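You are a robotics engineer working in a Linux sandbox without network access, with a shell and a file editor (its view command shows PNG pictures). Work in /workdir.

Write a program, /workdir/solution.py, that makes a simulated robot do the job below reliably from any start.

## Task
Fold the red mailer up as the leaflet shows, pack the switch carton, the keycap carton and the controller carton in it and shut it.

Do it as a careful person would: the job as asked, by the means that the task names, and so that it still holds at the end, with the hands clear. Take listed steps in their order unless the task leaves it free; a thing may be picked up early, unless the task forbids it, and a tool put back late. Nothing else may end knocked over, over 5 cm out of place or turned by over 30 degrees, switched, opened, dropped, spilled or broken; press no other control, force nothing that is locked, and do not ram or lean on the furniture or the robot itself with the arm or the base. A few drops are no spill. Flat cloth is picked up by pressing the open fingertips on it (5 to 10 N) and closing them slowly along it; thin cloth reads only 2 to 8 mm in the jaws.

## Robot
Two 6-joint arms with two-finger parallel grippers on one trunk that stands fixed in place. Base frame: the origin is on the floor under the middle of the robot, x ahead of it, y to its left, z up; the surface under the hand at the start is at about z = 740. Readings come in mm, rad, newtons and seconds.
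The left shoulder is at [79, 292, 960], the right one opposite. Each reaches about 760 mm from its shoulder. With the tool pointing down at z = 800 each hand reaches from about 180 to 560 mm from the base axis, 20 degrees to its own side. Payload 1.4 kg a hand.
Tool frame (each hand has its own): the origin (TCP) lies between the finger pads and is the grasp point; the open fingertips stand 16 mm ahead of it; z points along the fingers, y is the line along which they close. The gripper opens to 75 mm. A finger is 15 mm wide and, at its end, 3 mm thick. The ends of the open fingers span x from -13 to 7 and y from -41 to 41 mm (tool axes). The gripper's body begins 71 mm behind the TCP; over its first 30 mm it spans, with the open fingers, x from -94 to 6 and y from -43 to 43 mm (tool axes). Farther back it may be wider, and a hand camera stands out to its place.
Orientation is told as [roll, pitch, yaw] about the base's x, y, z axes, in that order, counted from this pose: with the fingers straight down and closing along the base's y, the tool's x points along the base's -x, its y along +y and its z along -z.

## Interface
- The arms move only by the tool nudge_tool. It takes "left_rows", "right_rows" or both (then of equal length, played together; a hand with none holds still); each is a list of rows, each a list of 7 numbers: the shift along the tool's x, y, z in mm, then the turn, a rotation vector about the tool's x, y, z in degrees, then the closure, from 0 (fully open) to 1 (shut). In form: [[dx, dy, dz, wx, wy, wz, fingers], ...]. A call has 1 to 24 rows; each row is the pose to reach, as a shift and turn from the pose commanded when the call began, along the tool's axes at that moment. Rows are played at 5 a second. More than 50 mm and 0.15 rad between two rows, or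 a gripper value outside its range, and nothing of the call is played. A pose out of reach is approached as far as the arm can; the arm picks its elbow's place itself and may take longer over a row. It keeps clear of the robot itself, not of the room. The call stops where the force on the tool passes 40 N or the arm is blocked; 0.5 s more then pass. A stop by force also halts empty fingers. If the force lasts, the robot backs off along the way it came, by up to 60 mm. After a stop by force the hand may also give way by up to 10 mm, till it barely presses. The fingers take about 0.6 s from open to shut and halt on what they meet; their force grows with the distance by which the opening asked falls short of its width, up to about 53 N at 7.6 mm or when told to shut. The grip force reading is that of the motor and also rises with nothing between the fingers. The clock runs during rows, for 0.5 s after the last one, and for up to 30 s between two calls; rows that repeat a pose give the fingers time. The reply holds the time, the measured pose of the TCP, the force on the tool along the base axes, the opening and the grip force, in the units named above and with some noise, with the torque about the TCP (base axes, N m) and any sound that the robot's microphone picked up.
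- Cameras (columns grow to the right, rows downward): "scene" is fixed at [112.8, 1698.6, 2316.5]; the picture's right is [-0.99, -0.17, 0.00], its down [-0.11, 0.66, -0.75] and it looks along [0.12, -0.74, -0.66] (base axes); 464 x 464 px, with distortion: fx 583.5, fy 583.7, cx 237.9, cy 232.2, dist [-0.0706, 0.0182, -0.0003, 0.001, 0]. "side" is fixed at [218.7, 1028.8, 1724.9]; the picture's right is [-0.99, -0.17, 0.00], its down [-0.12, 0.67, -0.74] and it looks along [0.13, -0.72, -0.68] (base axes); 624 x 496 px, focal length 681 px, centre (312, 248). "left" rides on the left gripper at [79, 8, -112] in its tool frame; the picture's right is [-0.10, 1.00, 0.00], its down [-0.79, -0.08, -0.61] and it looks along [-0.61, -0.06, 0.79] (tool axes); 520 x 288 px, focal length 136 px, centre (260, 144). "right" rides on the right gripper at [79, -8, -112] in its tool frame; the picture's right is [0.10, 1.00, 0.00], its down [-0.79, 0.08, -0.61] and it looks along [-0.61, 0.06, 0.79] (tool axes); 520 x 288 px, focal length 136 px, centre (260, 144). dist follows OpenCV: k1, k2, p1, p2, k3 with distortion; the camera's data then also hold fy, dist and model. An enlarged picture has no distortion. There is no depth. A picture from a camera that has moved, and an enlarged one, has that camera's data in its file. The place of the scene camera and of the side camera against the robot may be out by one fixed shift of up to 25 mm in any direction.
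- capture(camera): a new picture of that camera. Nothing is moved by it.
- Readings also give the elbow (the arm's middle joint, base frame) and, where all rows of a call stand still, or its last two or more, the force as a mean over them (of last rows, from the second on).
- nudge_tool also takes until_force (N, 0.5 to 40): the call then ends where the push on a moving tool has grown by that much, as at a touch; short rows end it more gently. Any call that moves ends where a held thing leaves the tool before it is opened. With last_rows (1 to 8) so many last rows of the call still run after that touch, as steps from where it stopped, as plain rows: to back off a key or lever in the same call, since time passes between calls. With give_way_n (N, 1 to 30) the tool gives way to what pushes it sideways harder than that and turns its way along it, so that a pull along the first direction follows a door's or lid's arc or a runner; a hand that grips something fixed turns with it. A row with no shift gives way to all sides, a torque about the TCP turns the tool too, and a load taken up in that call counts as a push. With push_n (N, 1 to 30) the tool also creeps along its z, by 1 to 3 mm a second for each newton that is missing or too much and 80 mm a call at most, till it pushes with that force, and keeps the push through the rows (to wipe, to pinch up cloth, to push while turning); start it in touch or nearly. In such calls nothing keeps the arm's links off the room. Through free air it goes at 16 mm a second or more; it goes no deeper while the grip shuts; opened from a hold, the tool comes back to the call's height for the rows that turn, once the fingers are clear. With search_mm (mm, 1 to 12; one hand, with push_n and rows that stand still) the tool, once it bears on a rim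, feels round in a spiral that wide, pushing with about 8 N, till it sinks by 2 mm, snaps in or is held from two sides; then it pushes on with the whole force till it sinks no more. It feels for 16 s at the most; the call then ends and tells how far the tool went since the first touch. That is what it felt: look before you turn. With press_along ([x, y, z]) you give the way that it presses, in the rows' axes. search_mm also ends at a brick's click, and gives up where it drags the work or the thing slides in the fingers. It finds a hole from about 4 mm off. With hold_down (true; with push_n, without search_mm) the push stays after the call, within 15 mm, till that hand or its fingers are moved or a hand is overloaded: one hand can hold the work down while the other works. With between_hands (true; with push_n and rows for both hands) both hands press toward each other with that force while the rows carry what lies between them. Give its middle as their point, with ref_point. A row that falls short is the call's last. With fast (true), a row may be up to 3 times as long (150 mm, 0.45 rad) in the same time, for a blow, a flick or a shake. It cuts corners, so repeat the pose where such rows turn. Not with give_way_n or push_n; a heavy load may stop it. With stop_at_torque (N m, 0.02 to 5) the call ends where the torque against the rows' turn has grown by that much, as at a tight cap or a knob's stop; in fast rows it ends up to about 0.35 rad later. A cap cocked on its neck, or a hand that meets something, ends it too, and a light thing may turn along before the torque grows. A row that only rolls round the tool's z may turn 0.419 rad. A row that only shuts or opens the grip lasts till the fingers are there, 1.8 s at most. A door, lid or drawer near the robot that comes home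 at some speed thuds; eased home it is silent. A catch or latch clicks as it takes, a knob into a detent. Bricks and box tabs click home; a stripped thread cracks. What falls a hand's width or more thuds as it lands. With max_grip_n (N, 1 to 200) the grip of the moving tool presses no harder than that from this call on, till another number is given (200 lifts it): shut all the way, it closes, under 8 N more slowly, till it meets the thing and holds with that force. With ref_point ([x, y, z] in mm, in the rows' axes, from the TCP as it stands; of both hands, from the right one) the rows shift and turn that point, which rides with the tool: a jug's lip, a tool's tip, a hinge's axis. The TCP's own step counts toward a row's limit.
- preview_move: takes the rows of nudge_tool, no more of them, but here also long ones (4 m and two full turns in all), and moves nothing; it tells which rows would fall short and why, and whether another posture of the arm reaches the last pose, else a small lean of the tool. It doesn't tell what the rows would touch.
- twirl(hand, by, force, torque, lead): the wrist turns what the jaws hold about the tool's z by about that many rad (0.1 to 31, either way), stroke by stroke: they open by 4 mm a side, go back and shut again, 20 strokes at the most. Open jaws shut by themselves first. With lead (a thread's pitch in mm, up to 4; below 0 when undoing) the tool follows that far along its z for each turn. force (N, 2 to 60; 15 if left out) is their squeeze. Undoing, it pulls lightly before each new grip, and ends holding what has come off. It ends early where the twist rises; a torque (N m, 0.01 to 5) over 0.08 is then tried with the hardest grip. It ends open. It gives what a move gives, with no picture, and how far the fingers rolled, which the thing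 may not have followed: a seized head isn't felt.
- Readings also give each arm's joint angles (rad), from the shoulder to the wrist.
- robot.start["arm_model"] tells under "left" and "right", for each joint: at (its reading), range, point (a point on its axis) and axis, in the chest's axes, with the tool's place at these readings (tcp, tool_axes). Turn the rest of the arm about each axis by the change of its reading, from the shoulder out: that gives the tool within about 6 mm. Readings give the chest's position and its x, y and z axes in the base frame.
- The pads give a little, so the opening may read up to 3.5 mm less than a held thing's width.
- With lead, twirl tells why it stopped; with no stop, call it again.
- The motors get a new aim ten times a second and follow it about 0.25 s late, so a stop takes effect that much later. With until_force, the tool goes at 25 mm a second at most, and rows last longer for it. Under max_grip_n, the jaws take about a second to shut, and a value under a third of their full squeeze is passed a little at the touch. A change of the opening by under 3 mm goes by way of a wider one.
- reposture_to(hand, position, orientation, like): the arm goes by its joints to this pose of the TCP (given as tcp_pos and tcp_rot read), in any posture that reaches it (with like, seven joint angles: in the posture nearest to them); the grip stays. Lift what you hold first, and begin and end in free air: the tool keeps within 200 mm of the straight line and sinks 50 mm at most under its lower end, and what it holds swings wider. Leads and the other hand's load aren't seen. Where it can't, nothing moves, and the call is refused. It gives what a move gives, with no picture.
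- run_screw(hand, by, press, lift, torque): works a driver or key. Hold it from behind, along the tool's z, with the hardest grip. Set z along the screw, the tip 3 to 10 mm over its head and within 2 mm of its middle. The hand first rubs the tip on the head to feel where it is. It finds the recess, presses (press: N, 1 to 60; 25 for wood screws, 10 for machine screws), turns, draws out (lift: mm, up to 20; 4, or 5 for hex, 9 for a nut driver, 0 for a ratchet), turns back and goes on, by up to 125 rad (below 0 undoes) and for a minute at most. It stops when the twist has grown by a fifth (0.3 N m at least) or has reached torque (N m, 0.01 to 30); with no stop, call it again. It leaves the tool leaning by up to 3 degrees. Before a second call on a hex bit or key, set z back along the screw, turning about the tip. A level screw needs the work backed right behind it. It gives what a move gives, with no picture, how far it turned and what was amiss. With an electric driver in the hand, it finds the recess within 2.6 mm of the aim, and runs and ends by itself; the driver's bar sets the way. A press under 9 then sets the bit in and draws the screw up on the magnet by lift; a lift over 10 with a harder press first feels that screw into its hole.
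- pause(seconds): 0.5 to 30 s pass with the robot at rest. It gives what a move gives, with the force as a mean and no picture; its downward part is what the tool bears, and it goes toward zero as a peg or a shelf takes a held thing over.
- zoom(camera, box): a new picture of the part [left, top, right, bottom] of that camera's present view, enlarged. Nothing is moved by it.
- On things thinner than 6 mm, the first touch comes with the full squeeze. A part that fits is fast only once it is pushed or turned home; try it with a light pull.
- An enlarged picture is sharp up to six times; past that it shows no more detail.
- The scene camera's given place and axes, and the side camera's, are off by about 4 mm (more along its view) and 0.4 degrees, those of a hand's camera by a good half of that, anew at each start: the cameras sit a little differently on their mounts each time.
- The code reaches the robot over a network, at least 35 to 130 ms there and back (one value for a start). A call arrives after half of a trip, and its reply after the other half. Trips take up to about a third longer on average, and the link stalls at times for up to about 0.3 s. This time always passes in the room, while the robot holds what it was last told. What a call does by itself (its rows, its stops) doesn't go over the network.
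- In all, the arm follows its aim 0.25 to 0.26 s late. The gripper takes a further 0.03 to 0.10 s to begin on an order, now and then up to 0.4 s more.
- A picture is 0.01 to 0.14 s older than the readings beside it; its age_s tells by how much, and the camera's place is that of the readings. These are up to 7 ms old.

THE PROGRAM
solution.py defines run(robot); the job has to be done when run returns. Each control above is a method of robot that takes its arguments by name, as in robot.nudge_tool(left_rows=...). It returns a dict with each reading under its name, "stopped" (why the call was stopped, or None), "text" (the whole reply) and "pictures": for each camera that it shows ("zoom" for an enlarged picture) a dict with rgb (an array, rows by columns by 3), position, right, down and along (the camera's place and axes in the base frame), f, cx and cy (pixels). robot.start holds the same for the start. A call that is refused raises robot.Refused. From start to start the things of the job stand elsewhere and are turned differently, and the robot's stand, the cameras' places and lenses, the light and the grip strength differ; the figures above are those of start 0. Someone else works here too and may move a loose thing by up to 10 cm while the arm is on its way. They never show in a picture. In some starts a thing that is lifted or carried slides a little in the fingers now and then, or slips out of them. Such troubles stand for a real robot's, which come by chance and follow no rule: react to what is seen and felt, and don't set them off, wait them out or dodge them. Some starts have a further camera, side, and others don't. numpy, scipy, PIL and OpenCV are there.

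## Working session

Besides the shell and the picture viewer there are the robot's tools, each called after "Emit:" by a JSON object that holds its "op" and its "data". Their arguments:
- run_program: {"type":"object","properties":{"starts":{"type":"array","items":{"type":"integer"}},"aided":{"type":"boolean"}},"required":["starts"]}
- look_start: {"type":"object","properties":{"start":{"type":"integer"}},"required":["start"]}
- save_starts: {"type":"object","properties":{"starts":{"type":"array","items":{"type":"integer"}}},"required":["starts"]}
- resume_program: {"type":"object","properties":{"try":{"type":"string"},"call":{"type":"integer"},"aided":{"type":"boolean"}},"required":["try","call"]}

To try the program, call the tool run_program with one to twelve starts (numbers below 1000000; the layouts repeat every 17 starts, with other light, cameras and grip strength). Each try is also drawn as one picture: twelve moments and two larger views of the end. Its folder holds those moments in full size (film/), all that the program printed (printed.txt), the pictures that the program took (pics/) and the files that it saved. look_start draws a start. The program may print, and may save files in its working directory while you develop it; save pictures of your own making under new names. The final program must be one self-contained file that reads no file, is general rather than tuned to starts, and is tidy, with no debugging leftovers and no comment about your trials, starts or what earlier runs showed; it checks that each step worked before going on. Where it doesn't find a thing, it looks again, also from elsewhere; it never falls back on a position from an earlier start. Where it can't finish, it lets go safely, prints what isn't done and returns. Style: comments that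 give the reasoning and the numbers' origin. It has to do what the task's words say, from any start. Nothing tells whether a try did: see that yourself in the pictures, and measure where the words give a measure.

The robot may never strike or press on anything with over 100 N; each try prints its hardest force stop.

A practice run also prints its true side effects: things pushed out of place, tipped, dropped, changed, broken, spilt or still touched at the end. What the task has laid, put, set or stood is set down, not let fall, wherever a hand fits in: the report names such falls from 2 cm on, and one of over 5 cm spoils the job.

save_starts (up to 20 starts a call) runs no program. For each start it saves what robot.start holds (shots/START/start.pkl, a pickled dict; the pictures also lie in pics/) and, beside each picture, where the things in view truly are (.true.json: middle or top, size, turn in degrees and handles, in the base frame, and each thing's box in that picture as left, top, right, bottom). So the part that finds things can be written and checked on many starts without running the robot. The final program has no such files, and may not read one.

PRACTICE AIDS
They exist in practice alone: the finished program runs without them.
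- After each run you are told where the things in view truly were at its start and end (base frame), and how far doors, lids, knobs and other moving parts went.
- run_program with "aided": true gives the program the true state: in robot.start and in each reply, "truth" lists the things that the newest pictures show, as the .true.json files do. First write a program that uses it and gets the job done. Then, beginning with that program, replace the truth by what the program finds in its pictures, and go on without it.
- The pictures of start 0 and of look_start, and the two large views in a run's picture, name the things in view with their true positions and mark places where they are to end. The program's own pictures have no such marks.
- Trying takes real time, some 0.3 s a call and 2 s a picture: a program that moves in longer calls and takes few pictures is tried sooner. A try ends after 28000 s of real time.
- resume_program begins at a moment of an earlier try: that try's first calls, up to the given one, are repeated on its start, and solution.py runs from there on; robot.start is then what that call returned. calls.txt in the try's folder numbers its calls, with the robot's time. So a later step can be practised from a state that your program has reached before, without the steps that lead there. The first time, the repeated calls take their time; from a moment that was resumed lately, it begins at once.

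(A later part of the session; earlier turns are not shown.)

View /workdir/pics/m.png

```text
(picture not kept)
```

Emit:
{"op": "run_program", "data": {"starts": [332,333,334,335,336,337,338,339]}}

```text
start 332: the program ran to its end; ended at 624 s after 319 calls; force stops 0; side effects: none; picture: runs/113_start332/film.png
truly, at the start (base frame, mm): red mailer middle [262.0, 40.0, 741.0], turned -91.0 degrees; switch carton middle [326.0, 309.0, 749.0], turned -44.0 degrees; red mailer inside top [266.0, 40.0, 743.0], turned -91.0 degrees; keycap carton middle [530.0, -195.0, 748.0], turned -87.0 degrees; controller carton middle [358.0, -159.0, 748.0], turned 40.0 degrees; red mailer right wall top middle [259.0, -115.0, 741.0], turned to -0.0 degrees (shut 90.0, open 0.0); red mailer right inner wall middle [258.0, -146.0, 741.0], turned to -0.0 degrees (shut 90.0, open 0.0); red mailer right back ear middle [339.0, -74.0, 741.0], turned to 0.0 degrees (shut 90.0, open 0.0); red mailer right outer wall middle [260.0, -82.0, 741.0], turned to -0.0 degrees (shut 90.0, open 0.0); red mailer right lid wing middle [420.0, -66.0, 741.0], turned to 0.0 degrees (shut 90.0, open 0.0); red mailer right front ear middle [181.0, -71.0, 741.0], turned to -0.0 degrees (shut 90.0, open 0.0); red mailer left outer wall middle [264.0, 162.0, 741.0], turned to -0.0 degrees (shut 90.0, open 0.0); red mailer left wall top middle [265.0, 195.0, 741.0], turned to -0.0 degrees (shut 90.0, open 0.0); red mailer left back ear middle [343.0, 151.0, 741.0], turned to 0.0 degrees (shut 90.0, open 0.0); red mailer left inner wall middle [266.0, 226.0, 741.0], turned to -0.0 degrees (shut 90.0, open 0.0); red mailer back wall middle [343.0, 38.0, 741.0], turned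 to -0.0 degrees (shut 90.0, open 0.0)
truly, at the end (base frame, mm): red mailer middle [446.0, -1.0, 741.0], turned -89.0 degrees; switch carton middle [446.0, 51.0, 752.0], turned -1.0 degrees; red mailer inside top [450.0, -1.0, 743.0], turned -89.0 degrees; keycap carton middle [443.0, -54.0, 751.0], turned -177.0 degrees; controller carton middle [440.0, 0.0, 751.0], turned 1.0 degrees; red mailer left wall top middle [445.0, 89.0, 800.0], turned to 88.1 degrees (shut 90.0, open 0.0); red mailer right wall top middle [447.0, -91.0, 799.0], turned to 92.6 degrees (shut 90.0, open 0.0); red mailer left outer wall middle [445.0, 93.0, 771.0], turned to 89.5 degrees (shut 90.0, open 0.0); red mailer left front ear middle [413.0, 89.0, 771.0], turned to 89.4 degrees (shut 90.0, open 0.0); red mailer right front ear middle [415.0, -91.0, 771.0], turned to 89.4 degrees (shut 90.0, open 0.0); red mailer right outer wall middle [447.0, -94.0, 771.0], turned to 89.6 degrees (shut 90.0, open 0.0); red mailer left inner wall middle [445.0, 86.0, 772.0], turned to 91.2 degrees (shut 90.0, open 0.0); red mailer left lid wing middle [446.0, 82.0, 776.0], turned to 88.9 degrees (shut 90.0, open 0.0); red mailer right lid wing middle [448.0, -84.0, 776.0], turned to 87.7 degrees (shut 90.0, open 0.0); red mailer right inner wall middle [447.0, -88.0, 771.0], turned to 87.8 degrees (shut 90.0, open 0.0); red mailer left back ear middle [473.0, 90.0, 769.0], turned to 89.4 degrees (shut 90.0, open 0.0)
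truly, parts that move: red mailer right wall top turns from 90 (shut) to 0 (open) degrees: -0 at the start, -0.2 to 95 on the way, 92.6 at the end; red mailer right inner wall turns from 90 (shut) to 0 (open) degrees: -0 at the start, -0 to 110.4 on the way, 87.8 at the end; red mailer right back ear turns from 90 (shut) to 0 (open) degrees: 0 at the start, -6.7 to 141.5 on the way, 89.5 at the end; red mailer right outer wall turns from 90 (shut) to 0 (open) degrees: -0 at the start, -0 to 90.4 on the way, 89.6 at the end; red mailer right lid wing turns from 90 (shut) to 0 (open) degrees: 0 at the start, 0 to 90 on the way, 87.7 at the end; red mailer right front ear turns from 90 (shut) to 0 (open) degrees: -0 at the start, -13.8 to 148.8 on the way, 89.4 at the end; red mailer left outer wall turns from 90 (shut) to 0 (open) degrees: -0 at the start, -0.1 to 90.4 on the way, 89.5 at the end; red mailer left wall top turns from 90 (shut) to 0 (open) degrees: -0 at the start, -0.2 to 95.8 on the way, 88.1 at the end
The mailer is folded, packed and shut.

start 333: the program ran to its end; ended at 420 s after 209 calls; force stops 1, the hardest at 40 N; side effects: none; picture: runs/113_start333/film.png
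truly, at the start (base frame, mm): red mailer middle [297.0, -37.0, 741.0], turned -95.0 degrees; switch carton middle [447.0, 299.0, 749.0], turned 53.0 degrees; red mailer inside top [301.0, -38.0, 743.0], turned -95.0 degrees; keycap carton middle [494.0, -269.0, 748.0], turned 56.0 degrees; controller carton middle [220.0, -316.0, 748.0], turned 38.0 degrees; red mailer left outer wall middle [308.0, 85.0, 741.0], turned to -0.0 degrees (shut 90.0, open 0.0); red mailer left front ear middle [229.0, 82.0, 741.0], turned to -0.0 degrees (shut 90.0, open 0.0); red mailer left wall top middle [311.0, 117.0, 741.0], turned to -0.0 degrees (shut 90.0, open 0.0); red mailer front wall middle [217.0, -30.0, 741.0], turned to 0.0 degrees (shut 90.0, open 0.0); red mailer right back ear middle [365.0, -157.0, 741.0], turned to 0.0 degrees (shut 90.0, open 0.0); red mailer left inner wall middle [314.0, 148.0, 741.0], turned to -0.0 degrees (shut 90.0, open 0.0); red mailer left back ear middle [386.0, 67.0, 741.0], turned to 0.0 degrees (shut 90.0, open 0.0); red mailer right inner wall middle [279.0, -223.0, 741.0], turned to -0.0 degrees (shut 90.0, open 0.0); red mailer right lid wing middle [446.0, -155.0, 741.0], turned to 0.0 degrees (shut 90.0, open 0.0); red mailer right wall top middle [282.0, -192.0, 741.0], turned to -0.0 degrees (shut 90.0, open 0.0); red mailer back wall middle [377.0, -45.0, 741.0], turned to -0.0 degrees (shut 90.0, open 0.0)
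truly, at the end (base frame, mm): red mailer middle [373.0, 31.0, 790.0], turned -80.0 degrees; switch carton middle [488.0, 359.0, 749.0], turned -3.0 degrees; red mailer inside top [376.0, 31.0, 787.0], turned -80.0 degrees; keycap carton middle [457.0, -389.0, 748.0], turned -2.0 degrees; controller carton middle [348.0, -384.0, 748.0], turned -2.0 degrees; red mailer left front ear middle [373.0, 126.0, 837.0], turned to 81.1 degrees (shut 90.0, open 0.0); red mailer left inner wall middle [341.0, 214.0, 790.0], turned to 0.0 degrees (shut 90.0, open 0.0); red mailer left wall top middle [346.0, 183.0, 790.0], turned to 0.1 degrees (shut 90.0, open 0.0); red mailer left outer wall middle [352.0, 151.0, 790.0], turned to 0.4 degrees (shut 90.0, open 0.0); red mailer right inner wall middle [435.0, -141.0, 801.0], turned to 5.2 degrees (shut 90.0, open 0.0); red mailer left back ear middle [402.0, 130.0, 764.0], turned to 82.5 degrees (shut 90.0, open 0.0); red mailer right wall top middle [417.0, -116.0, 796.0], turned to 6.3 degrees (shut 90.0, open 0.0); red mailer left lid wing middle [480.0, 155.0, 742.0], turned to -0.1 degrees (shut 90.0, open 0.0); red mailer right outer wall middle [402.0, -87.0, 793.0], turned to 17.0 degrees (shut 90.0, open 0.0); red mailer front wall middle [377.0, 32.0, 855.0], turned to 73.7 degrees (shut 90.0, open 0.0); red mailer right front ear middle [406.0, -55.0, 836.0], turned to 88.4 degrees (shut 90.0, open 0.0)
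truly, parts that move: red mailer left outer wall turns from 90 (shut) to 0 (open) degrees: -0 at the start, -0.1 to 7 on the way, 0.4 at the end; red mailer left front ear turns from 90 (shut) to 0 (open) degrees: -0 at the start, -9.7 to 148.7 on the way, 81.1 at the end; red mailer left wall top turns from 90 (shut) to 0 (open) degrees: -0 at the start, -0.2 to 1 on the way, 0.1 at the end; red mailer front wall turns from 90 (shut) to 0 (open) degrees: 0 at the start, 0 to 139.5 on the way, 73.7 at the end; red mailer right back ear turns from 90 (shut) to 0 (open) degrees: 0 at the start, -6.8 to 141.1 on the way, 81 at the end; red mailer left inner wall turns from 90 (shut) to 0 (open) degrees: -0 at the start, -0 to 0.7 on the way, 0 at the end; red mailer left back ear turns from 90 (shut) to 0 (open) degrees: 0 at the start, -6.8 to 143.5 on the way, 82.5 at the end; red mailer right inner wall turns from 90 (shut) to 0 (open) degrees: -0 at the start, -0 to 9.2 on the way, 5.2 at the end
While trying to roll the right side wall: stopped in row 7 (right hand): the force on the tool passed its limit at 40 N (the readings are from after the stop); the commanded pose is now the measured one
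Stopped: the mailer does not look as expected. Not done: roll the right side wall; roll the left side wall; pack the switch carton; pack the keycap carton; pack the controller carton; make sure of the switch carton; make sure of the keycap carton; make sure of the controller carton; fold the tuck; lead the wings in; lead the tuck in; press the lid home

start 334: the program ran to its end; ended at 630 s after 316 calls; force stops 0; side effects: none; picture: runs/113_start334/film.png
truly, at the start (base frame, mm): red mailer middle [285.0, 44.0, 741.0], turned -85.0 degrees; switch carton middle [415.0, 351.0, 749.0], turned -142.0 degrees; red mailer inside top [289.0, 45.0, 743.0], turned -85.0 degrees; keycap carton middle [401.0, -231.0, 748.0], turned -123.0 degrees; controller carton middle [402.0, -333.0, 748.0], turned -132.0 degrees; red mailer right inner wall middle [301.0, -141.0, 741.0], turned to -0.0 degrees (shut 90.0, open 0.0); red mailer right wall top middle [298.0, -110.0, 741.0], turned to -0.0 degrees (shut 90.0, open 0.0); red mailer right back ear middle [373.0, -61.0, 741.0], turned to 0.0 degrees (shut 90.0, open 0.0); red mailer right outer wall middle [295.0, -78.0, 741.0], turned to -0.0 degrees (shut 90.0, open 0.0); red mailer back wall middle [366.0, 51.0, 741.0], turned to -0.0 degrees (shut 90.0, open 0.0); red mailer left back ear middle [355.0, 163.0, 741.0], turned to 0.0 degrees (shut 90.0, open 0.0); red mailer left outer wall middle [275.0, 167.0, 741.0], turned to -0.0 degrees (shut 90.0, open 0.0); red mailer left wall top middle [272.0, 199.0, 741.0], turned to -0.0 degrees (shut 90.0, open 0.0); red mailer right lid wing middle [453.0, -45.0, 741.0], turned to 0.0 degrees (shut 90.0, open 0.0); red mailer left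 lid wing middle [436.0, 160.0, 741.0], turned to 0.0 degrees (shut 90.0, open 0.0); red mailer lid middle [444.0, 58.0, 741.0], turned to -0.0 degrees (shut 90.0, open 0.0)
truly, at the end (base frame, mm): red mailer middle [443.0, 0.0, 741.0], turned -88.0 degrees; switch carton middle [442.0, 53.0, 752.0], turned -179.0 degrees; red mailer inside top [447.0, 0.0, 743.0], turned -88.0 degrees; keycap carton middle [445.0, -51.0, 751.0], turned -176.0 degrees; controller carton middle [441.0, 1.0, 751.0], turned -178.0 degrees; red mailer right wall top middle [446.0, -90.0, 799.0], turned to 93.6 degrees (shut 90.0, open 0.0); red mailer left wall top middle [441.0, 90.0, 800.0], turned to 86.5 degrees (shut 90.0, open 0.0); red mailer right front ear middle [415.0, -91.0, 771.0], turned to 89.4 degrees (shut 90.0, open 0.0); red mailer right outer wall middle [446.0, -93.0, 771.0], turned to 89.6 degrees (shut 90.0, open 0.0); red mailer left outer wall middle [441.0, 94.0, 771.0], turned to 89.5 degrees (shut 90.0, open 0.0); red mailer left front ear middle [409.0, 89.0, 771.0], turned to 89.4 degrees (shut 90.0, open 0.0); red mailer right lid wing middle [447.0, -83.0, 776.0], turned to 87.7 degrees (shut 90.0, open 0.0); red mailer right inner wall middle [446.0, -87.0, 771.0], turned to 86.8 degrees (shut 90.0, open 0.0); red mailer left inner wall middle [441.0, 86.0, 772.0], turned to 92.8 degrees (shut 90.0, open 0.0); red mailer left lid wing middle [442.0, 82.0, 776.0], turned to 88.9 degrees (shut 90.0, open 0.0); red mailer left back ear middle [469.0, 91.0, 769.0], turned to 89.4 degrees (shut 90.0, open 0.0)
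truly, parts that move: red mailer right inner wall turns from 90 (shut) to 0 (open) degrees: -0 at the start, -0 to 110.6 on the way, 86.8 at the end; red mailer right wall top turns from 90 (shut) to 0 (open) degrees: -0 at the start, -0.2 to 95 on the way, 93.6 at the end; red mailer right back ear turns from 90 (shut) to 0 (open) degrees: 0 at the start, -6.8 to 142.8 on the way, 89.5 at the end; red mailer right outer wall turns from 90 (shut) to 0 (open) degrees: -0 at the start, -0 to 90.4 on the way, 89.6 at the end; red mailer back wall turns from 90 (shut) to 0 (open) degrees: -0 at the start, -0 to 91.3 on the way, 91.3 at the end; red mailer left back ear turns from 90 (shut) to 0 (open) degrees: 0 at the start, -6.8 to 140.5 on the way, 89.4 at the end; red mailer left outer wall turns from 90 (shut) to 0 (open) degrees: -0 at the start, -0.1 to 90.4 on the way, 89.5 at the end; red mailer left wall top turns from 90 (shut) to 0 (open) degrees: -0 at the start, -0.2 to 95.8 on the way, 86.5 at the end
The mailer is folded, packed and shut.

start 335: the program ran to its end; ended at 637 s after 325 calls; force stops 0; side effects: none; picture: runs/113_start335/film.png
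truly, at the start (base frame, mm): red mailer middle [363.0, 6.0, 741.0], turned -132.0 degrees; switch carton middle [469.0, 347.0, 749.0], turned -4.0 degrees; red mailer inside top [366.0, 3.0, 743.0], turned -132.0 degrees; keycap carton middle [483.0, -300.0, 748.0], turned -73.0 degrees; controller carton middle [387.0, -328.0, 748.0], turned -169.0 degrees; red mailer front wall middle [304.0, 60.0, 741.0], turned to 0.0 degrees (shut 90.0, open 0.0); red mailer right back ear middle [346.0, -131.0, 741.0], turned to 0.0 degrees (shut 90.0, open 0.0); red mailer right lid wing middle [412.0, -178.0, 741.0], turned to 0.0 degrees (shut 90.0, open 0.0); red mailer left front ear middle [381.0, 142.0, 741.0], turned to -0.0 degrees (shut 90.0, open 0.0); red mailer right outer wall middle [281.0, -85.0, 741.0], turned to -0.0 degrees (shut 90.0, open 0.0); red mailer right wall top middle [259.0, -109.0, 741.0], turned to -0.0 degrees (shut 90.0, open 0.0); red mailer left outer wall middle [446.0, 96.0, 741.0], turned to -0.0 degrees (shut 90.0, open 0.0); red mailer right inner wall middle [238.0, -132.0, 741.0], turned to -0.0 degrees (shut 90.0, open 0.0); red mailer back wall middle [423.0, -49.0, 741.0], turned to -0.0 degrees (shut 90.0, open 0.0); red mailer lid middle [481.0, -102.0, 741.0], turned to -0.0 degrees (shut 90.0, open 0.0); red mailer left wall top middle [468.0, 120.0, 741.0], turned to -0.0 degrees (shut 90.0, open 0.0)
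truly, at the end (base frame, mm): red mailer middle [448.0, -2.0, 741.0], turned -89.0 degrees; switch carton middle [448.0, 51.0, 752.0], turned 0.0 degrees; red mailer inside top [452.0, -2.0, 743.0], turned -89.0 degrees; keycap carton middle [451.0, -55.0, 751.0], turned 3.0 degrees; controller carton middle [446.0, -2.0, 751.0], turned -179.0 degrees; red mailer right wall top middle [450.0, -92.0, 799.0], turned to 91.7 degrees (shut 90.0, open 0.0); red mailer left wall top middle [446.0, 88.0, 800.0], turned to 85.8 degrees (shut 90.0, open 0.0); red mailer right front ear middle [418.0, -93.0, 771.0], turned to 89.4 degrees (shut 90.0, open 0.0); red mailer right outer wall middle [450.0, -95.0, 771.0], turned to 89.5 degrees (shut 90.0, open 0.0); red mailer left outer wall middle [446.0, 92.0, 771.0], turned to 89.5 degrees (shut 90.0, open 0.0); red mailer left front ear middle [414.0, 88.0, 771.0], turned to 89.4 degrees (shut 90.0, open 0.0); red mailer right inner wall middle [450.0, -89.0, 771.0], turned to 88.0 degrees (shut 90.0, open 0.0); red mailer right lid wing middle [451.0, -84.0, 776.0], turned to 88.4 degrees (shut 90.0, open 0.0); red mailer left inner wall middle [446.0, 84.0, 772.0], turned to 93.5 degrees (shut 90.0, open 0.0); red mailer left lid wing middle [447.0, 81.0, 776.0], turned to 88.9 degrees (shut 90.0, open 0.0); red mailer right back ear middle [478.0, -91.0, 769.0], turned to 89.5 degrees (shut 90.0, open 0.0)
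truly, parts that move: red mailer front wall turns from 90 (shut) to 0 (open) degrees: 0 at the start, 0 to 139.9 on the way, 84.1 at the end; red mailer right back ear turns from 90 (shut) to 0 (open) degrees: 0 at the start, -7 to 142.1 on the way, 89.5 at the end; red mailer right lid wing turns from 90 (shut) to 0 (open) degrees: 0 at the start, 0 to 91.4 on the way, 88.4 at the end; red mailer left front ear turns from 90 (shut) to 0 (open) degrees: -0 at the start, -10.6 to 149.5 on the way, 89.4 at the end; red mailer right outer wall turns from 90 (shut) to 0 (open) degrees: -0 at the start, -0 to 90.4 on the way, 89.5 at the end; red mailer right wall top turns from 90 (shut) to 0 (open) degrees: -0 at the start, -0.2 to 91.8 on the way, 91.7 at the end; red mailer left outer wall turns from 90 (shut) to 0 (open) degrees: -0 at the start, -0.1 to 90.4 on the way, 89.5 at the end; red mailer right inner wall turns from 90 (shut) to 0 (open) degrees: -0 at the start, -0 to 109.8 on the way, 88 at the end
The mailer is folded, packed and shut.

start 336: the program ran to its end; ended at 666 s after 342 calls; force stops 1, the hardest at 40 N; side effects: none; picture: runs/113_start336/film.png
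truly, at the start (base frame, mm): red mailer middle [303.0, 30.0, 741.0], turned -76.0 degrees; switch carton middle [605.0, 250.0, 749.0], turned 71.0 degrees; red mailer inside top [307.0, 31.0, 743.0], turned -76.0 degrees; keycap carton middle [465.0, -274.0, 748.0], turned 127.0 degrees; controller carton middle [263.0, -231.0, 748.0], turned -102.0 degrees; red mailer left outer wall middle [273.0, 149.0, 741.0], turned to -0.0 degrees (shut 90.0, open 0.0); red mailer left back ear middle [352.0, 159.0, 741.0], turned to 0.0 degrees (shut 90.0, open 0.0); red mailer left wall top middle [265.0, 180.0, 741.0], turned to -0.0 degrees (shut 90.0, open 0.0); red mailer back wall middle [381.0, 50.0, 741.0], turned to -0.0 degrees (shut 90.0, open 0.0); red mailer left front ear middle [199.0, 120.0, 741.0], turned to -0.0 degrees (shut 90.0, open 0.0); red mailer left inner wall middle [257.0, 211.0, 741.0], turned to -0.0 degrees (shut 90.0, open 0.0); red mailer right wall top middle [341.0, -120.0, 741.0], turned to -0.0 degrees (shut 90.0, open 0.0); red mailer right inner wall middle [349.0, -150.0, 741.0], turned to -0.0 degrees (shut 90.0, open 0.0); red mailer right outer wall middle [333.0, -89.0, 741.0], turned to -0.0 degrees (shut 90.0, open 0.0); red mailer right front ear middle [254.0, -98.0, 741.0], turned to -0.0 degrees (shut 90.0, open 0.0); red mailer left lid wing middle [432.0, 169.0, 741.0], turned to 0.0 degrees (shut 90.0, open 0.0)
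truly, at the end (base frame, mm): red mailer middle [430.0, 0.0, 741.0], turned -88.0 degrees; switch carton middle [429.0, 53.0, 752.0], turned 2.0 degrees; red mailer inside top [434.0, 0.0, 743.0], turned -88.0 degrees; keycap carton middle [431.0, -54.0, 751.0], turned -177.0 degrees; controller carton middle [428.0, -1.0, 751.0], turned -177.0 degrees; red mailer left wall top middle [427.0, 90.0, 800.0], turned to 87.2 degrees (shut 90.0, open 0.0); red mailer right wall top middle [433.0, -90.0, 799.0], turned to 94.0 degrees (shut 90.0, open 0.0); red mailer left outer wall middle [427.0, 93.0, 771.0], turned to 89.5 degrees (shut 90.0, open 0.0); red mailer right outer wall middle [433.0, -94.0, 771.0], turned to 89.6 degrees (shut 90.0, open 0.0); red mailer right front ear middle [404.0, -91.0, 770.0], turned to 89.4 degrees (shut 90.0, open 0.0); red mailer left front ear middle [397.0, 89.0, 770.0], turned to 89.4 degrees (shut 90.0, open 0.0); red mailer left inner wall middle [427.0, 86.0, 772.0], turned to 92.0 degrees (shut 90.0, open 0.0); red mailer left lid wing middle [428.0, 82.0, 776.0], turned to 88.9 degrees (shut 90.0, open 0.0); red mailer right lid wing middle [434.0, -83.0, 776.0], turned to 87.7 degrees (shut 90.0, open 0.0); red mailer right inner wall middle [433.0, -87.0, 771.0], turned to 86.5 degrees (shut 90.0, open 0.0); red mailer left back ear middle [455.0, 91.0, 769.0], turned to 89.4 degrees (shut 90.0, open 0.0)
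truly, parts that move: red mailer left outer wall turns from 90 (shut) to 0 (open) degrees: -0 at the start, -0.1 to 90.4 on the way, 89.5 at the end; red mailer left back ear turns from 90 (shut) to 0 (open) degrees: 0 at the start, -6.9 to 143.8 on the way, 89.4 at the end; red mailer left wall top turns from 90 (shut) to 0 (open) degrees: -0 at the start, -0.2 to 99.6 on the way, 87.2 at the end; red mailer back wall turns from 90 (shut) to 0 (open) degrees: -0 at the start, -0 to 91.3 on the way, 91.3 at the end; red mailer left front ear turns from 90 (shut) to 0 (open) degrees: -0 at the start, -13.2 to 154.1 on the way, 89.4 at the end; red mailer left inner wall turns from 90 (shut) to 0 (open) degrees: -0 at the start, -0.1 to 110.3 on the way, 92 at the end; red mailer right wall top turns from 90 (shut) to 0 (open) degrees: -0 at the start, -0.2 to 94.4 on the way, 94 at the end; red mailer right inner wall turns from 90 (shut) to 0 (open) degrees: -0 at the start, -0 to 108.3 on the way, 86.5 at the end
While trying to roll the right side wall: stopped in row 5 (left hand): the force on the tool passed its limit at 40 N (the readings are from after the stop); the commanded pose is now the measured one
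The mailer is folded, packed and shut.

start 337: the program ran to its end; ended at 622 s after 316 calls; force stops 0; side effects: none; picture: runs/113_start337/film.png
truly, at the start (base frame, mm): red mailer middle [320.0, -44.0, 741.0], turned -111.0 degrees; switch carton middle [536.0, 284.0, 749.0], turned 168.0 degrees; red mailer inside top [324.0, -45.0, 743.0], turned -111.0 degrees; keycap carton middle [541.0, -280.0, 748.0], turned -1.0 degrees; controller carton middle [357.0, -327.0, 748.0], turned -106.0 degrees; red mailer left front ear middle [288.0, 90.0, 741.0], turned to -0.0 degrees (shut 90.0, open 0.0); red mailer left outer wall middle [365.0, 70.0, 741.0], turned to -0.0 degrees (shut 90.0, open 0.0); red mailer left wall top middle [377.0, 100.0, 741.0], turned to -0.0 degrees (shut 90.0, open 0.0); red mailer right back ear middle [353.0, -177.0, 741.0], turned to 0.0 degrees (shut 90.0, open 0.0); red mailer right inner wall middle [253.0, -217.0, 741.0], turned to -0.0 degrees (shut 90.0, open 0.0); red mailer right wall top middle [264.0, -188.0, 741.0], turned to -0.0 degrees (shut 90.0, open 0.0); red mailer left inner wall middle [388.0, 130.0, 741.0], turned to -0.0 degrees (shut 90.0, open 0.0); red mailer right outer wall middle [276.0, -158.0, 741.0], turned to -0.0 degrees (shut 90.0, open 0.0); red mailer right lid wing middle [432.0, -198.0, 741.0], turned to 0.0 degrees (shut 90.0, open 0.0); red mailer left back ear middle [435.0, 32.0, 741.0], turned to 0.0 degrees (shut 90.0, open 0.0); red mailer front wall middle [246.0, -15.0, 741.0], turned to 0.0 degrees (shut 90.0, open 0.0)
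truly, at the end (base frame, mm): red mailer middle [436.0, 9.0, 741.0], turned -89.0 degrees; switch carton middle [436.0, 62.0, 752.0], turned -180.0 degrees; red mailer inside top [440.0, 9.0, 743.0], turned -89.0 degrees; keycap carton middle [440.0, -44.0, 751.0], turned 1.0 degrees; controller carton middle [441.0, 12.0, 751.0], turned -179.0 degrees; red mailer left wall top middle [434.0, 99.0, 800.0], turned to 86.6 degrees (shut 90.0, open 0.0); red mailer right wall top middle [438.0, -82.0, 799.0], turned to 90.6 degrees (shut 90.0, open 0.0); red mailer right front ear middle [406.0, -82.0, 771.0], turned to 89.4 degrees (shut 90.0, open 0.0); red mailer left outer wall middle [434.0, 102.0, 771.0], turned to 89.5 degrees (shut 90.0, open 0.0); red mailer right outer wall middle [438.0, -85.0, 771.0], turned to 89.6 degrees (shut 90.0, open 0.0); red mailer left front ear middle [402.0, 98.0, 771.0], turned to 89.4 degrees (shut 90.0, open 0.0); red mailer left inner wall middle [434.0, 95.0, 772.0], turned to 92.7 degrees (shut 90.0, open 0.0); red mailer right inner wall middle [438.0, -78.0, 771.0], turned to 89.9 degrees (shut 90.0, open 0.0); red mailer left lid wing middle [435.0, 91.0, 776.0], turned to 88.9 degrees (shut 90.0, open 0.0); red mailer right lid wing middle [439.0, -74.0, 776.0], turned to 87.7 degrees (shut 90.0, open 0.0); red mailer left back ear middle [462.0, 99.0, 769.0], turned to 89.4 degrees (shut 90.0, open 0.0)
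truly, parts that move: red mailer left front ear turns from 90 (shut) to 0 (open) degrees: -0 at the start, -12.1 to 149.9 on the way, 89.4 at the end; red mailer left outer wall turns from 90 (shut) to 0 (open) degrees: -0 at the start, -0.1 to 90.4 on the way, 89.5 at the end; red mailer left wall top turns from 90 (shut) to 0 (open) degrees: -0 at the start, -0.2 to 93.9 on the way, 86.6 at the end; red mailer right back ear turns from 90 (shut) to 0 (open) degrees: 0 at the start, -7.1 to 141.1 on the way, 89.5 at the end; red mailer right inner wall turns from 90 (shut) to 0 (open) degrees: -0 at the start, -0 to 111.8 on the way, 89.9 at the end; red mailer right wall top turns from 90 (shut) to 0 (open) degrees: -0 at the start, -0.2 to 92.9 on the way, 90.6 at the end; red mailer left inner wall turns from 90 (shut) to 0 (open) degrees: -0 at the start, -0 to 111.3 on the way, 92.7 at the end; red mailer right outer wall turns from 90 (shut) to 0 (open) degrees: -0 at the start, -0 to 90.4 on the way, 89.6 at the end
The mailer is folded, packed and shut.

start 338: the program ran to its end; ended at 638 s after 325 calls; force stops 0; side effects: none; picture: runs/113_start338/film.png
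truly, at the start (base frame, mm): red mailer middle [411.0, 97.0, 741.0], turned -89.0 degrees; switch carton middle [637.0, 331.0, 749.0], turned -59.0 degrees; red mailer inside top [415.0, 97.0, 743.0], turned -89.0 degrees; keycap carton middle [496.0, -133.0, 748.0], turned 67.0 degrees; controller carton middle [586.0, -184.0, 748.0], turned 20.0 degrees; red mailer right front ear middle [334.0, -18.0, 741.0], turned to -0.0 degrees (shut 90.0, open 0.0); red mailer right inner wall middle [415.0, -89.0, 741.0], turned to -0.0 degrees (shut 90.0, open 0.0); red mailer right wall top middle [415.0, -58.0, 741.0], turned to -0.0 degrees (shut 90.0, open 0.0); red mailer right outer wall middle [414.0, -26.0, 741.0], turned to -0.0 degrees (shut 90.0, open 0.0); red mailer front wall middle [331.0, 95.0, 741.0], turned to 0.0 degrees (shut 90.0, open 0.0); red mailer left front ear middle [329.0, 207.0, 741.0], turned to -0.0 degrees (shut 90.0, open 0.0); red mailer right back ear middle [493.0, -14.0, 741.0], turned to 0.0 degrees (shut 90.0, open 0.0); red mailer left outer wall middle [408.0, 219.0, 741.0], turned to -0.0 degrees (shut 90.0, open 0.0); red mailer left wall top middle [407.0, 252.0, 741.0], turned to -0.0 degrees (shut 90.0, open 0.0); red mailer left inner wall middle [406.0, 283.0, 741.0], turned to -0.0 degrees (shut 90.0, open 0.0); red mailer back wall middle [491.0, 99.0, 741.0], turned to -0.0 degrees (shut 90.0, open 0.0)
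truly, at the end (base frame, mm): red mailer middle [443.0, -5.0, 741.0], turned -88.0 degrees; switch carton middle [441.0, 48.0, 752.0], turned 0.0 degrees; red mailer inside top [447.0, -5.0, 743.0], turned -88.0 degrees; keycap carton middle [443.0, -56.0, 751.0], turned 3.0 degrees; controller carton middle [438.0, -4.0, 751.0], turned 2.0 degrees; red mailer left wall top middle [440.0, 85.0, 800.0], turned to 86.4 degrees (shut 90.0, open 0.0); red mailer right wall top middle [445.0, -95.0, 799.0], turned to 91.6 degrees (shut 90.0, open 0.0); red mailer right front ear middle [413.0, -96.0, 771.0], turned to 89.4 degrees (shut 90.0, open 0.0); red mailer left outer wall middle [440.0, 89.0, 771.0], turned to 89.5 degrees (shut 90.0, open 0.0); red mailer right outer wall middle [445.0, -98.0, 771.0], turned to 89.5 degrees (shut 90.0, open 0.0); red mailer left front ear middle [408.0, 84.0, 771.0], turned to 89.4 degrees (shut 90.0, open 0.0); red mailer left inner wall middle [440.0, 81.0, 772.0], turned to 92.9 degrees (shut 90.0, open 0.0); red mailer left lid wing middle [441.0, 77.0, 776.0], turned to 88.9 degrees (shut 90.0, open 0.0); red mailer right inner wall middle [445.0, -91.0, 771.0], turned to 88.0 degrees (shut 90.0, open 0.0); red mailer right lid wing middle [446.0, -87.0, 776.0], turned to 88.5 degrees (shut 90.0, open 0.0); red mailer left back ear middle [468.0, 86.0, 769.0], turned to 89.4 degrees (shut 90.0, open 0.0)
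truly, parts that move: red mailer right front ear turns from 90 (shut) to 0 (open) degrees: -0 at the start, -10.5 to 152.1 on the way, 89.4 at the end; red mailer right inner wall turns from 90 (shut) to 0 (open) degrees: -0 at the start, -0 to 111.2 on the way, 88 at the end; red mailer right wall top turns from 90 (shut) to 0 (open) degrees: -0 at the start, -0.2 to 91.7 on the way, 91.6 at the end; red mailer right outer wall turns from 90 (shut) to 0 (open) degrees: -0 at the start, -0 to 90.4 on the way, 89.5 at the end; red mailer front wall turns from 90 (shut) to 0 (open) degrees: 0 at the start, 0 to 139.9 on the way, 84.1 at the end; red mailer left front ear turns from 90 (shut) to 0 (open) degrees: -0 at the start, -10.5 to 151 on the way, 89.4 at the end; red mailer right back ear turns from 90 (shut) to 0 (open) degrees: 0 at the start, -6.8 to 143 on the way, 89.5 at the end; red mailer left outer wall turns from 90 (shut) to 0 (open) degrees: -0 at the start, -0.1 to 90.4 on the way, 89.5 at the end
The mailer is folded, packed and shut.

start 339: the program ran to its end; ended at 654 s after 344 calls; force stops 0; side effects: none; picture: runs/113_start339/film.png
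truly, at the start (base frame, mm): red mailer middle [352.0, 54.0, 741.0], turned -105.0 degrees; switch carton middle [611.0, 299.0, 749.0], turned -78.0 degrees; red mailer inside top [356.0, 53.0, 743.0], turned -105.0 degrees; keycap carton middle [521.0, -307.0, 748.0], turned 53.0 degrees; controller carton middle [425.0, -283.0, 748.0], turned 36.0 degrees; red mailer left front ear middle [305.0, 183.0, 741.0], turned to -0.0 degrees (shut 90.0, open 0.0); red mailer front wall middle [274.0, 75.0, 741.0], turned to 0.0 degrees (shut 90.0, open 0.0); red mailer left outer wall middle [384.0, 172.0, 741.0], turned to -0.0 degrees (shut 90.0, open 0.0); red mailer left wall top middle [392.0, 203.0, 741.0], turned to -0.0 degrees (shut 90.0, open 0.0); red mailer left inner wall middle [400.0, 234.0, 741.0], turned to -0.0 degrees (shut 90.0, open 0.0); red mailer left back ear middle [457.0, 142.0, 741.0], turned to 0.0 degrees (shut 90.0, open 0.0); red mailer back wall middle [430.0, 33.0, 741.0], turned to -0.0 degrees (shut 90.0, open 0.0); red mailer right front ear middle [246.0, -34.0, 741.0], turned to -0.0 degrees (shut 90.0, open 0.0); red mailer right inner wall middle [303.0, -126.0, 741.0], turned to -0.0 degrees (shut 90.0, open 0.0); red mailer right wall top middle [311.0, -96.0, 741.0], turned to -0.0 degrees (shut 90.0, open 0.0); red mailer right outer wall middle [320.0, -65.0, 741.0], turned to -0.0 degrees (shut 90.0, open 0.0)
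truly, at the end (base frame, mm): red mailer middle [446.0, 5.0, 741.0], turned -88.0 degrees; switch carton middle [446.0, 57.0, 752.0], turned 3.0 degrees; red mailer inside top [450.0, 5.0, 743.0], turned -88.0 degrees; keycap carton middle [447.0, -48.0, 751.0], turned 4.0 degrees; controller carton middle [444.0, 5.0, 751.0], turned 4.0 degrees; red mailer right wall top middle [449.0, -85.0, 799.0], turned to 94.0 degrees (shut 90.0, open 0.0); red mailer left wall top middle [442.0, 95.0, 800.0], turned to 85.9 degrees (shut 90.0, open 0.0); red mailer right front ear middle [418.0, -87.0, 771.0], turned to 89.4 degrees (shut 90.0, open 0.0); red mailer right outer wall middle [450.0, -89.0, 771.0], turned to 89.6 degrees (shut 90.0, open 0.0); red mailer left outer wall middle [442.0, 98.0, 771.0], turned to 89.5 degrees (shut 90.0, open 0.0); red mailer right lid wing middle [450.0, -78.0, 776.0], turned to 87.7 degrees (shut 90.0, open 0.0); red mailer right inner wall middle [449.0, -82.0, 771.0], turned to 86.4 degrees (shut 90.0, open 0.0); red mailer left front ear middle [411.0, 94.0, 771.0], turned to 89.4 degrees (shut 90.0, open 0.0); red mailer left inner wall middle [442.0, 91.0, 772.0], turned to 93.4 degrees (shut 90.0, open 0.0); red mailer left lid wing middle [443.0, 87.0, 776.0], turned to 88.9 degrees (shut 90.0, open 0.0); red mailer right back ear middle [478.0, -84.0, 769.0], turned to 89.5 degrees (shut 90.0, open 0.0)
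truly, parts that move: red mailer left front ear turns from 90 (shut) to 0 (open) degrees: -0 at the start, -13.1 to 149.3 on the way, 89.4 at the end; red mailer front wall turns from 90 (shut) to 0 (open) degrees: 0 at the start, 0 to 141.1 on the way, 84.8 at the end; red mailer left outer wall turns from 90 (shut) to 0 (open) degrees: -0 at the start, -0.1 to 90.4 on the way, 89.5 at the end; red mailer left wall top turns from 90 (shut) to 0 (open) degrees: -0 at the start, -0.2 to 95.5 on the way, 85.9 at the end; red mailer left inner wall turns from 90 (shut) to 0 (open) degrees: -0 at the start, -0 to 112.4 on the way, 93.4 at the end; red mailer left back ear turns from 90 (shut) to 0 (open) degrees: 0 at the start, -6.6 to 141.4 on the way, 89.5 at the end; red mailer back wall turns from 90 (shut) to 0 (open) degrees: -0 at the start, -0 to 91.3 on the way, 91.3 at the end; red mailer right front ear turns from 90 (shut) to 0 (open) degrees: -0 at the start, -13.1 to 150 on the way, 89.4 at the end
While trying to pack the keycap carton: stopped in row 3 (right hand): the held thing left the tool; the commanded pose is now the measured one
While putting the keycap carton back: the keycap carton slipped out
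The mailer is folded, packed and shut.
```

```bash
cd /workdir; cmp solution.py dev/final_112.py && echo same; sed -n '172,215p' runs/113_start333/calls.txt | tr '\n' ';'; echo; ls runs/113_start333/pics | grep png | tail -24 | tr '\n' ' '; ls runs/113_start333/film; echo; sed -n '172,215p' runs/113_start336/calls.txt | tr '\n' ';'
```

```text
same
172 337.8 s nudge_tool;173 342.4 s nudge_tool;174 347.9 s nudge_tool;175 352.4 s nudge_tool;176 353.8 s nudge_tool;177 356.5 s nudge_tool;178 360.1 s nudge_tool;179 364.8 s nudge_tool;180 365.8 s nudge_tool;181 367.2 s nudge_tool;182 369.0 s nudge_tool;183 371.2 s nudge_tool;184 372.4 s nudge_tool;185 373.8 s nudge_tool;186 375.0 s nudge_tool;187 377.2 s nudge_tool;188 378.0 s reposture_to;189 381.2 s nudge_tool;190 382.0 s reposture_to;191 384.0 s nudge_tool;192 384.1 s capture;193 384.2 s capture;194 387.0 s nudge_tool;195 387.1 s capture;196 387.2 s capture;197 389.6 s nudge_tool;198 395.4 s nudge_tool;199 395.4 s capture;200 395.5 s capture;201 396.5 s nudge_tool;202 412.1 s nudge_tool;203 413.2 s nudge_tool;204 414.6 s nudge_tool;205 415.8 s nudge_tool;206 417.2 s nudge_tool;207 418.0 s reposture_to;208 419.4 s nudge_tool;209 420.1 s reposture_to;
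137_left.png 138_right.png 147_left.png 148_right.png 150_left.png 151_right.png 161_left.png 162_right.png 164_left.png 165_right.png 181_left.png 182_right.png 184_left.png 185_right.png 200_left.png 201_right.png 203_left.png 204_right.png 227_left.png 229_right.png 231_left.png 232_right.png 235_left.png 236_right.png 00_0s.png
01_18s.png
02_48s.png
03_67s.png
04_91s.png
05_115s.png
06_151s.png
07_181s.png
08_248s.png
09_290s.png
10_365s.png
11_420s.png

172 333.7 s nudge_tool;173 337.4 s nudge_tool;174 337.4 s capture;175 337.5 s capture;176 340.2 s nudge_tool;177 340.2 s capture;178 340.3 s capture;179 342.7 s nudge_tool;180 347.3 s nudge_tool;181 352.8 s nudge_tool;182 357.4 s nudge_tool;183 358.7 s nudge_tool;184 361.1 s nudge_tool;185 364.7 s nudge_tool;186 369.4 s nudge_tool;187 370.4 s nudge_tool;188 371.8 s nudge_tool;189 373.7 s nudge_tool;190 378.4 s nudge_tool;191 380.3 s nudge_tool;192 381.8 s nudge_tool;193 384.4 s nudge_tool;194 385.6 s nudge_tool;195 387.4 s nudge_tool;196 388.6 s nudge_tool;197 390.8 s nudge_tool;198 391.5 s reposture_to;199 393.5 s nudge_tool;200 394.3 s reposture_to;201 396.1 s nudge_tool;202 396.1 s capture;203 396.2 s capture;204 398.9 s nudge_tool;205 398.9 s capture;206 399.0 s capture;207 401.5 s nudge_tool;208 407.4 s nudge_tool;209 413.0 s nudge_tool;210 417.6 s nudge_tool;211 418.9 s nudge_tool;212 421.1 s nudge_tool;213 424.7 s nudge_tool;214 430.2 s nudge_tool;215 435.2 s nudge_tool;
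```

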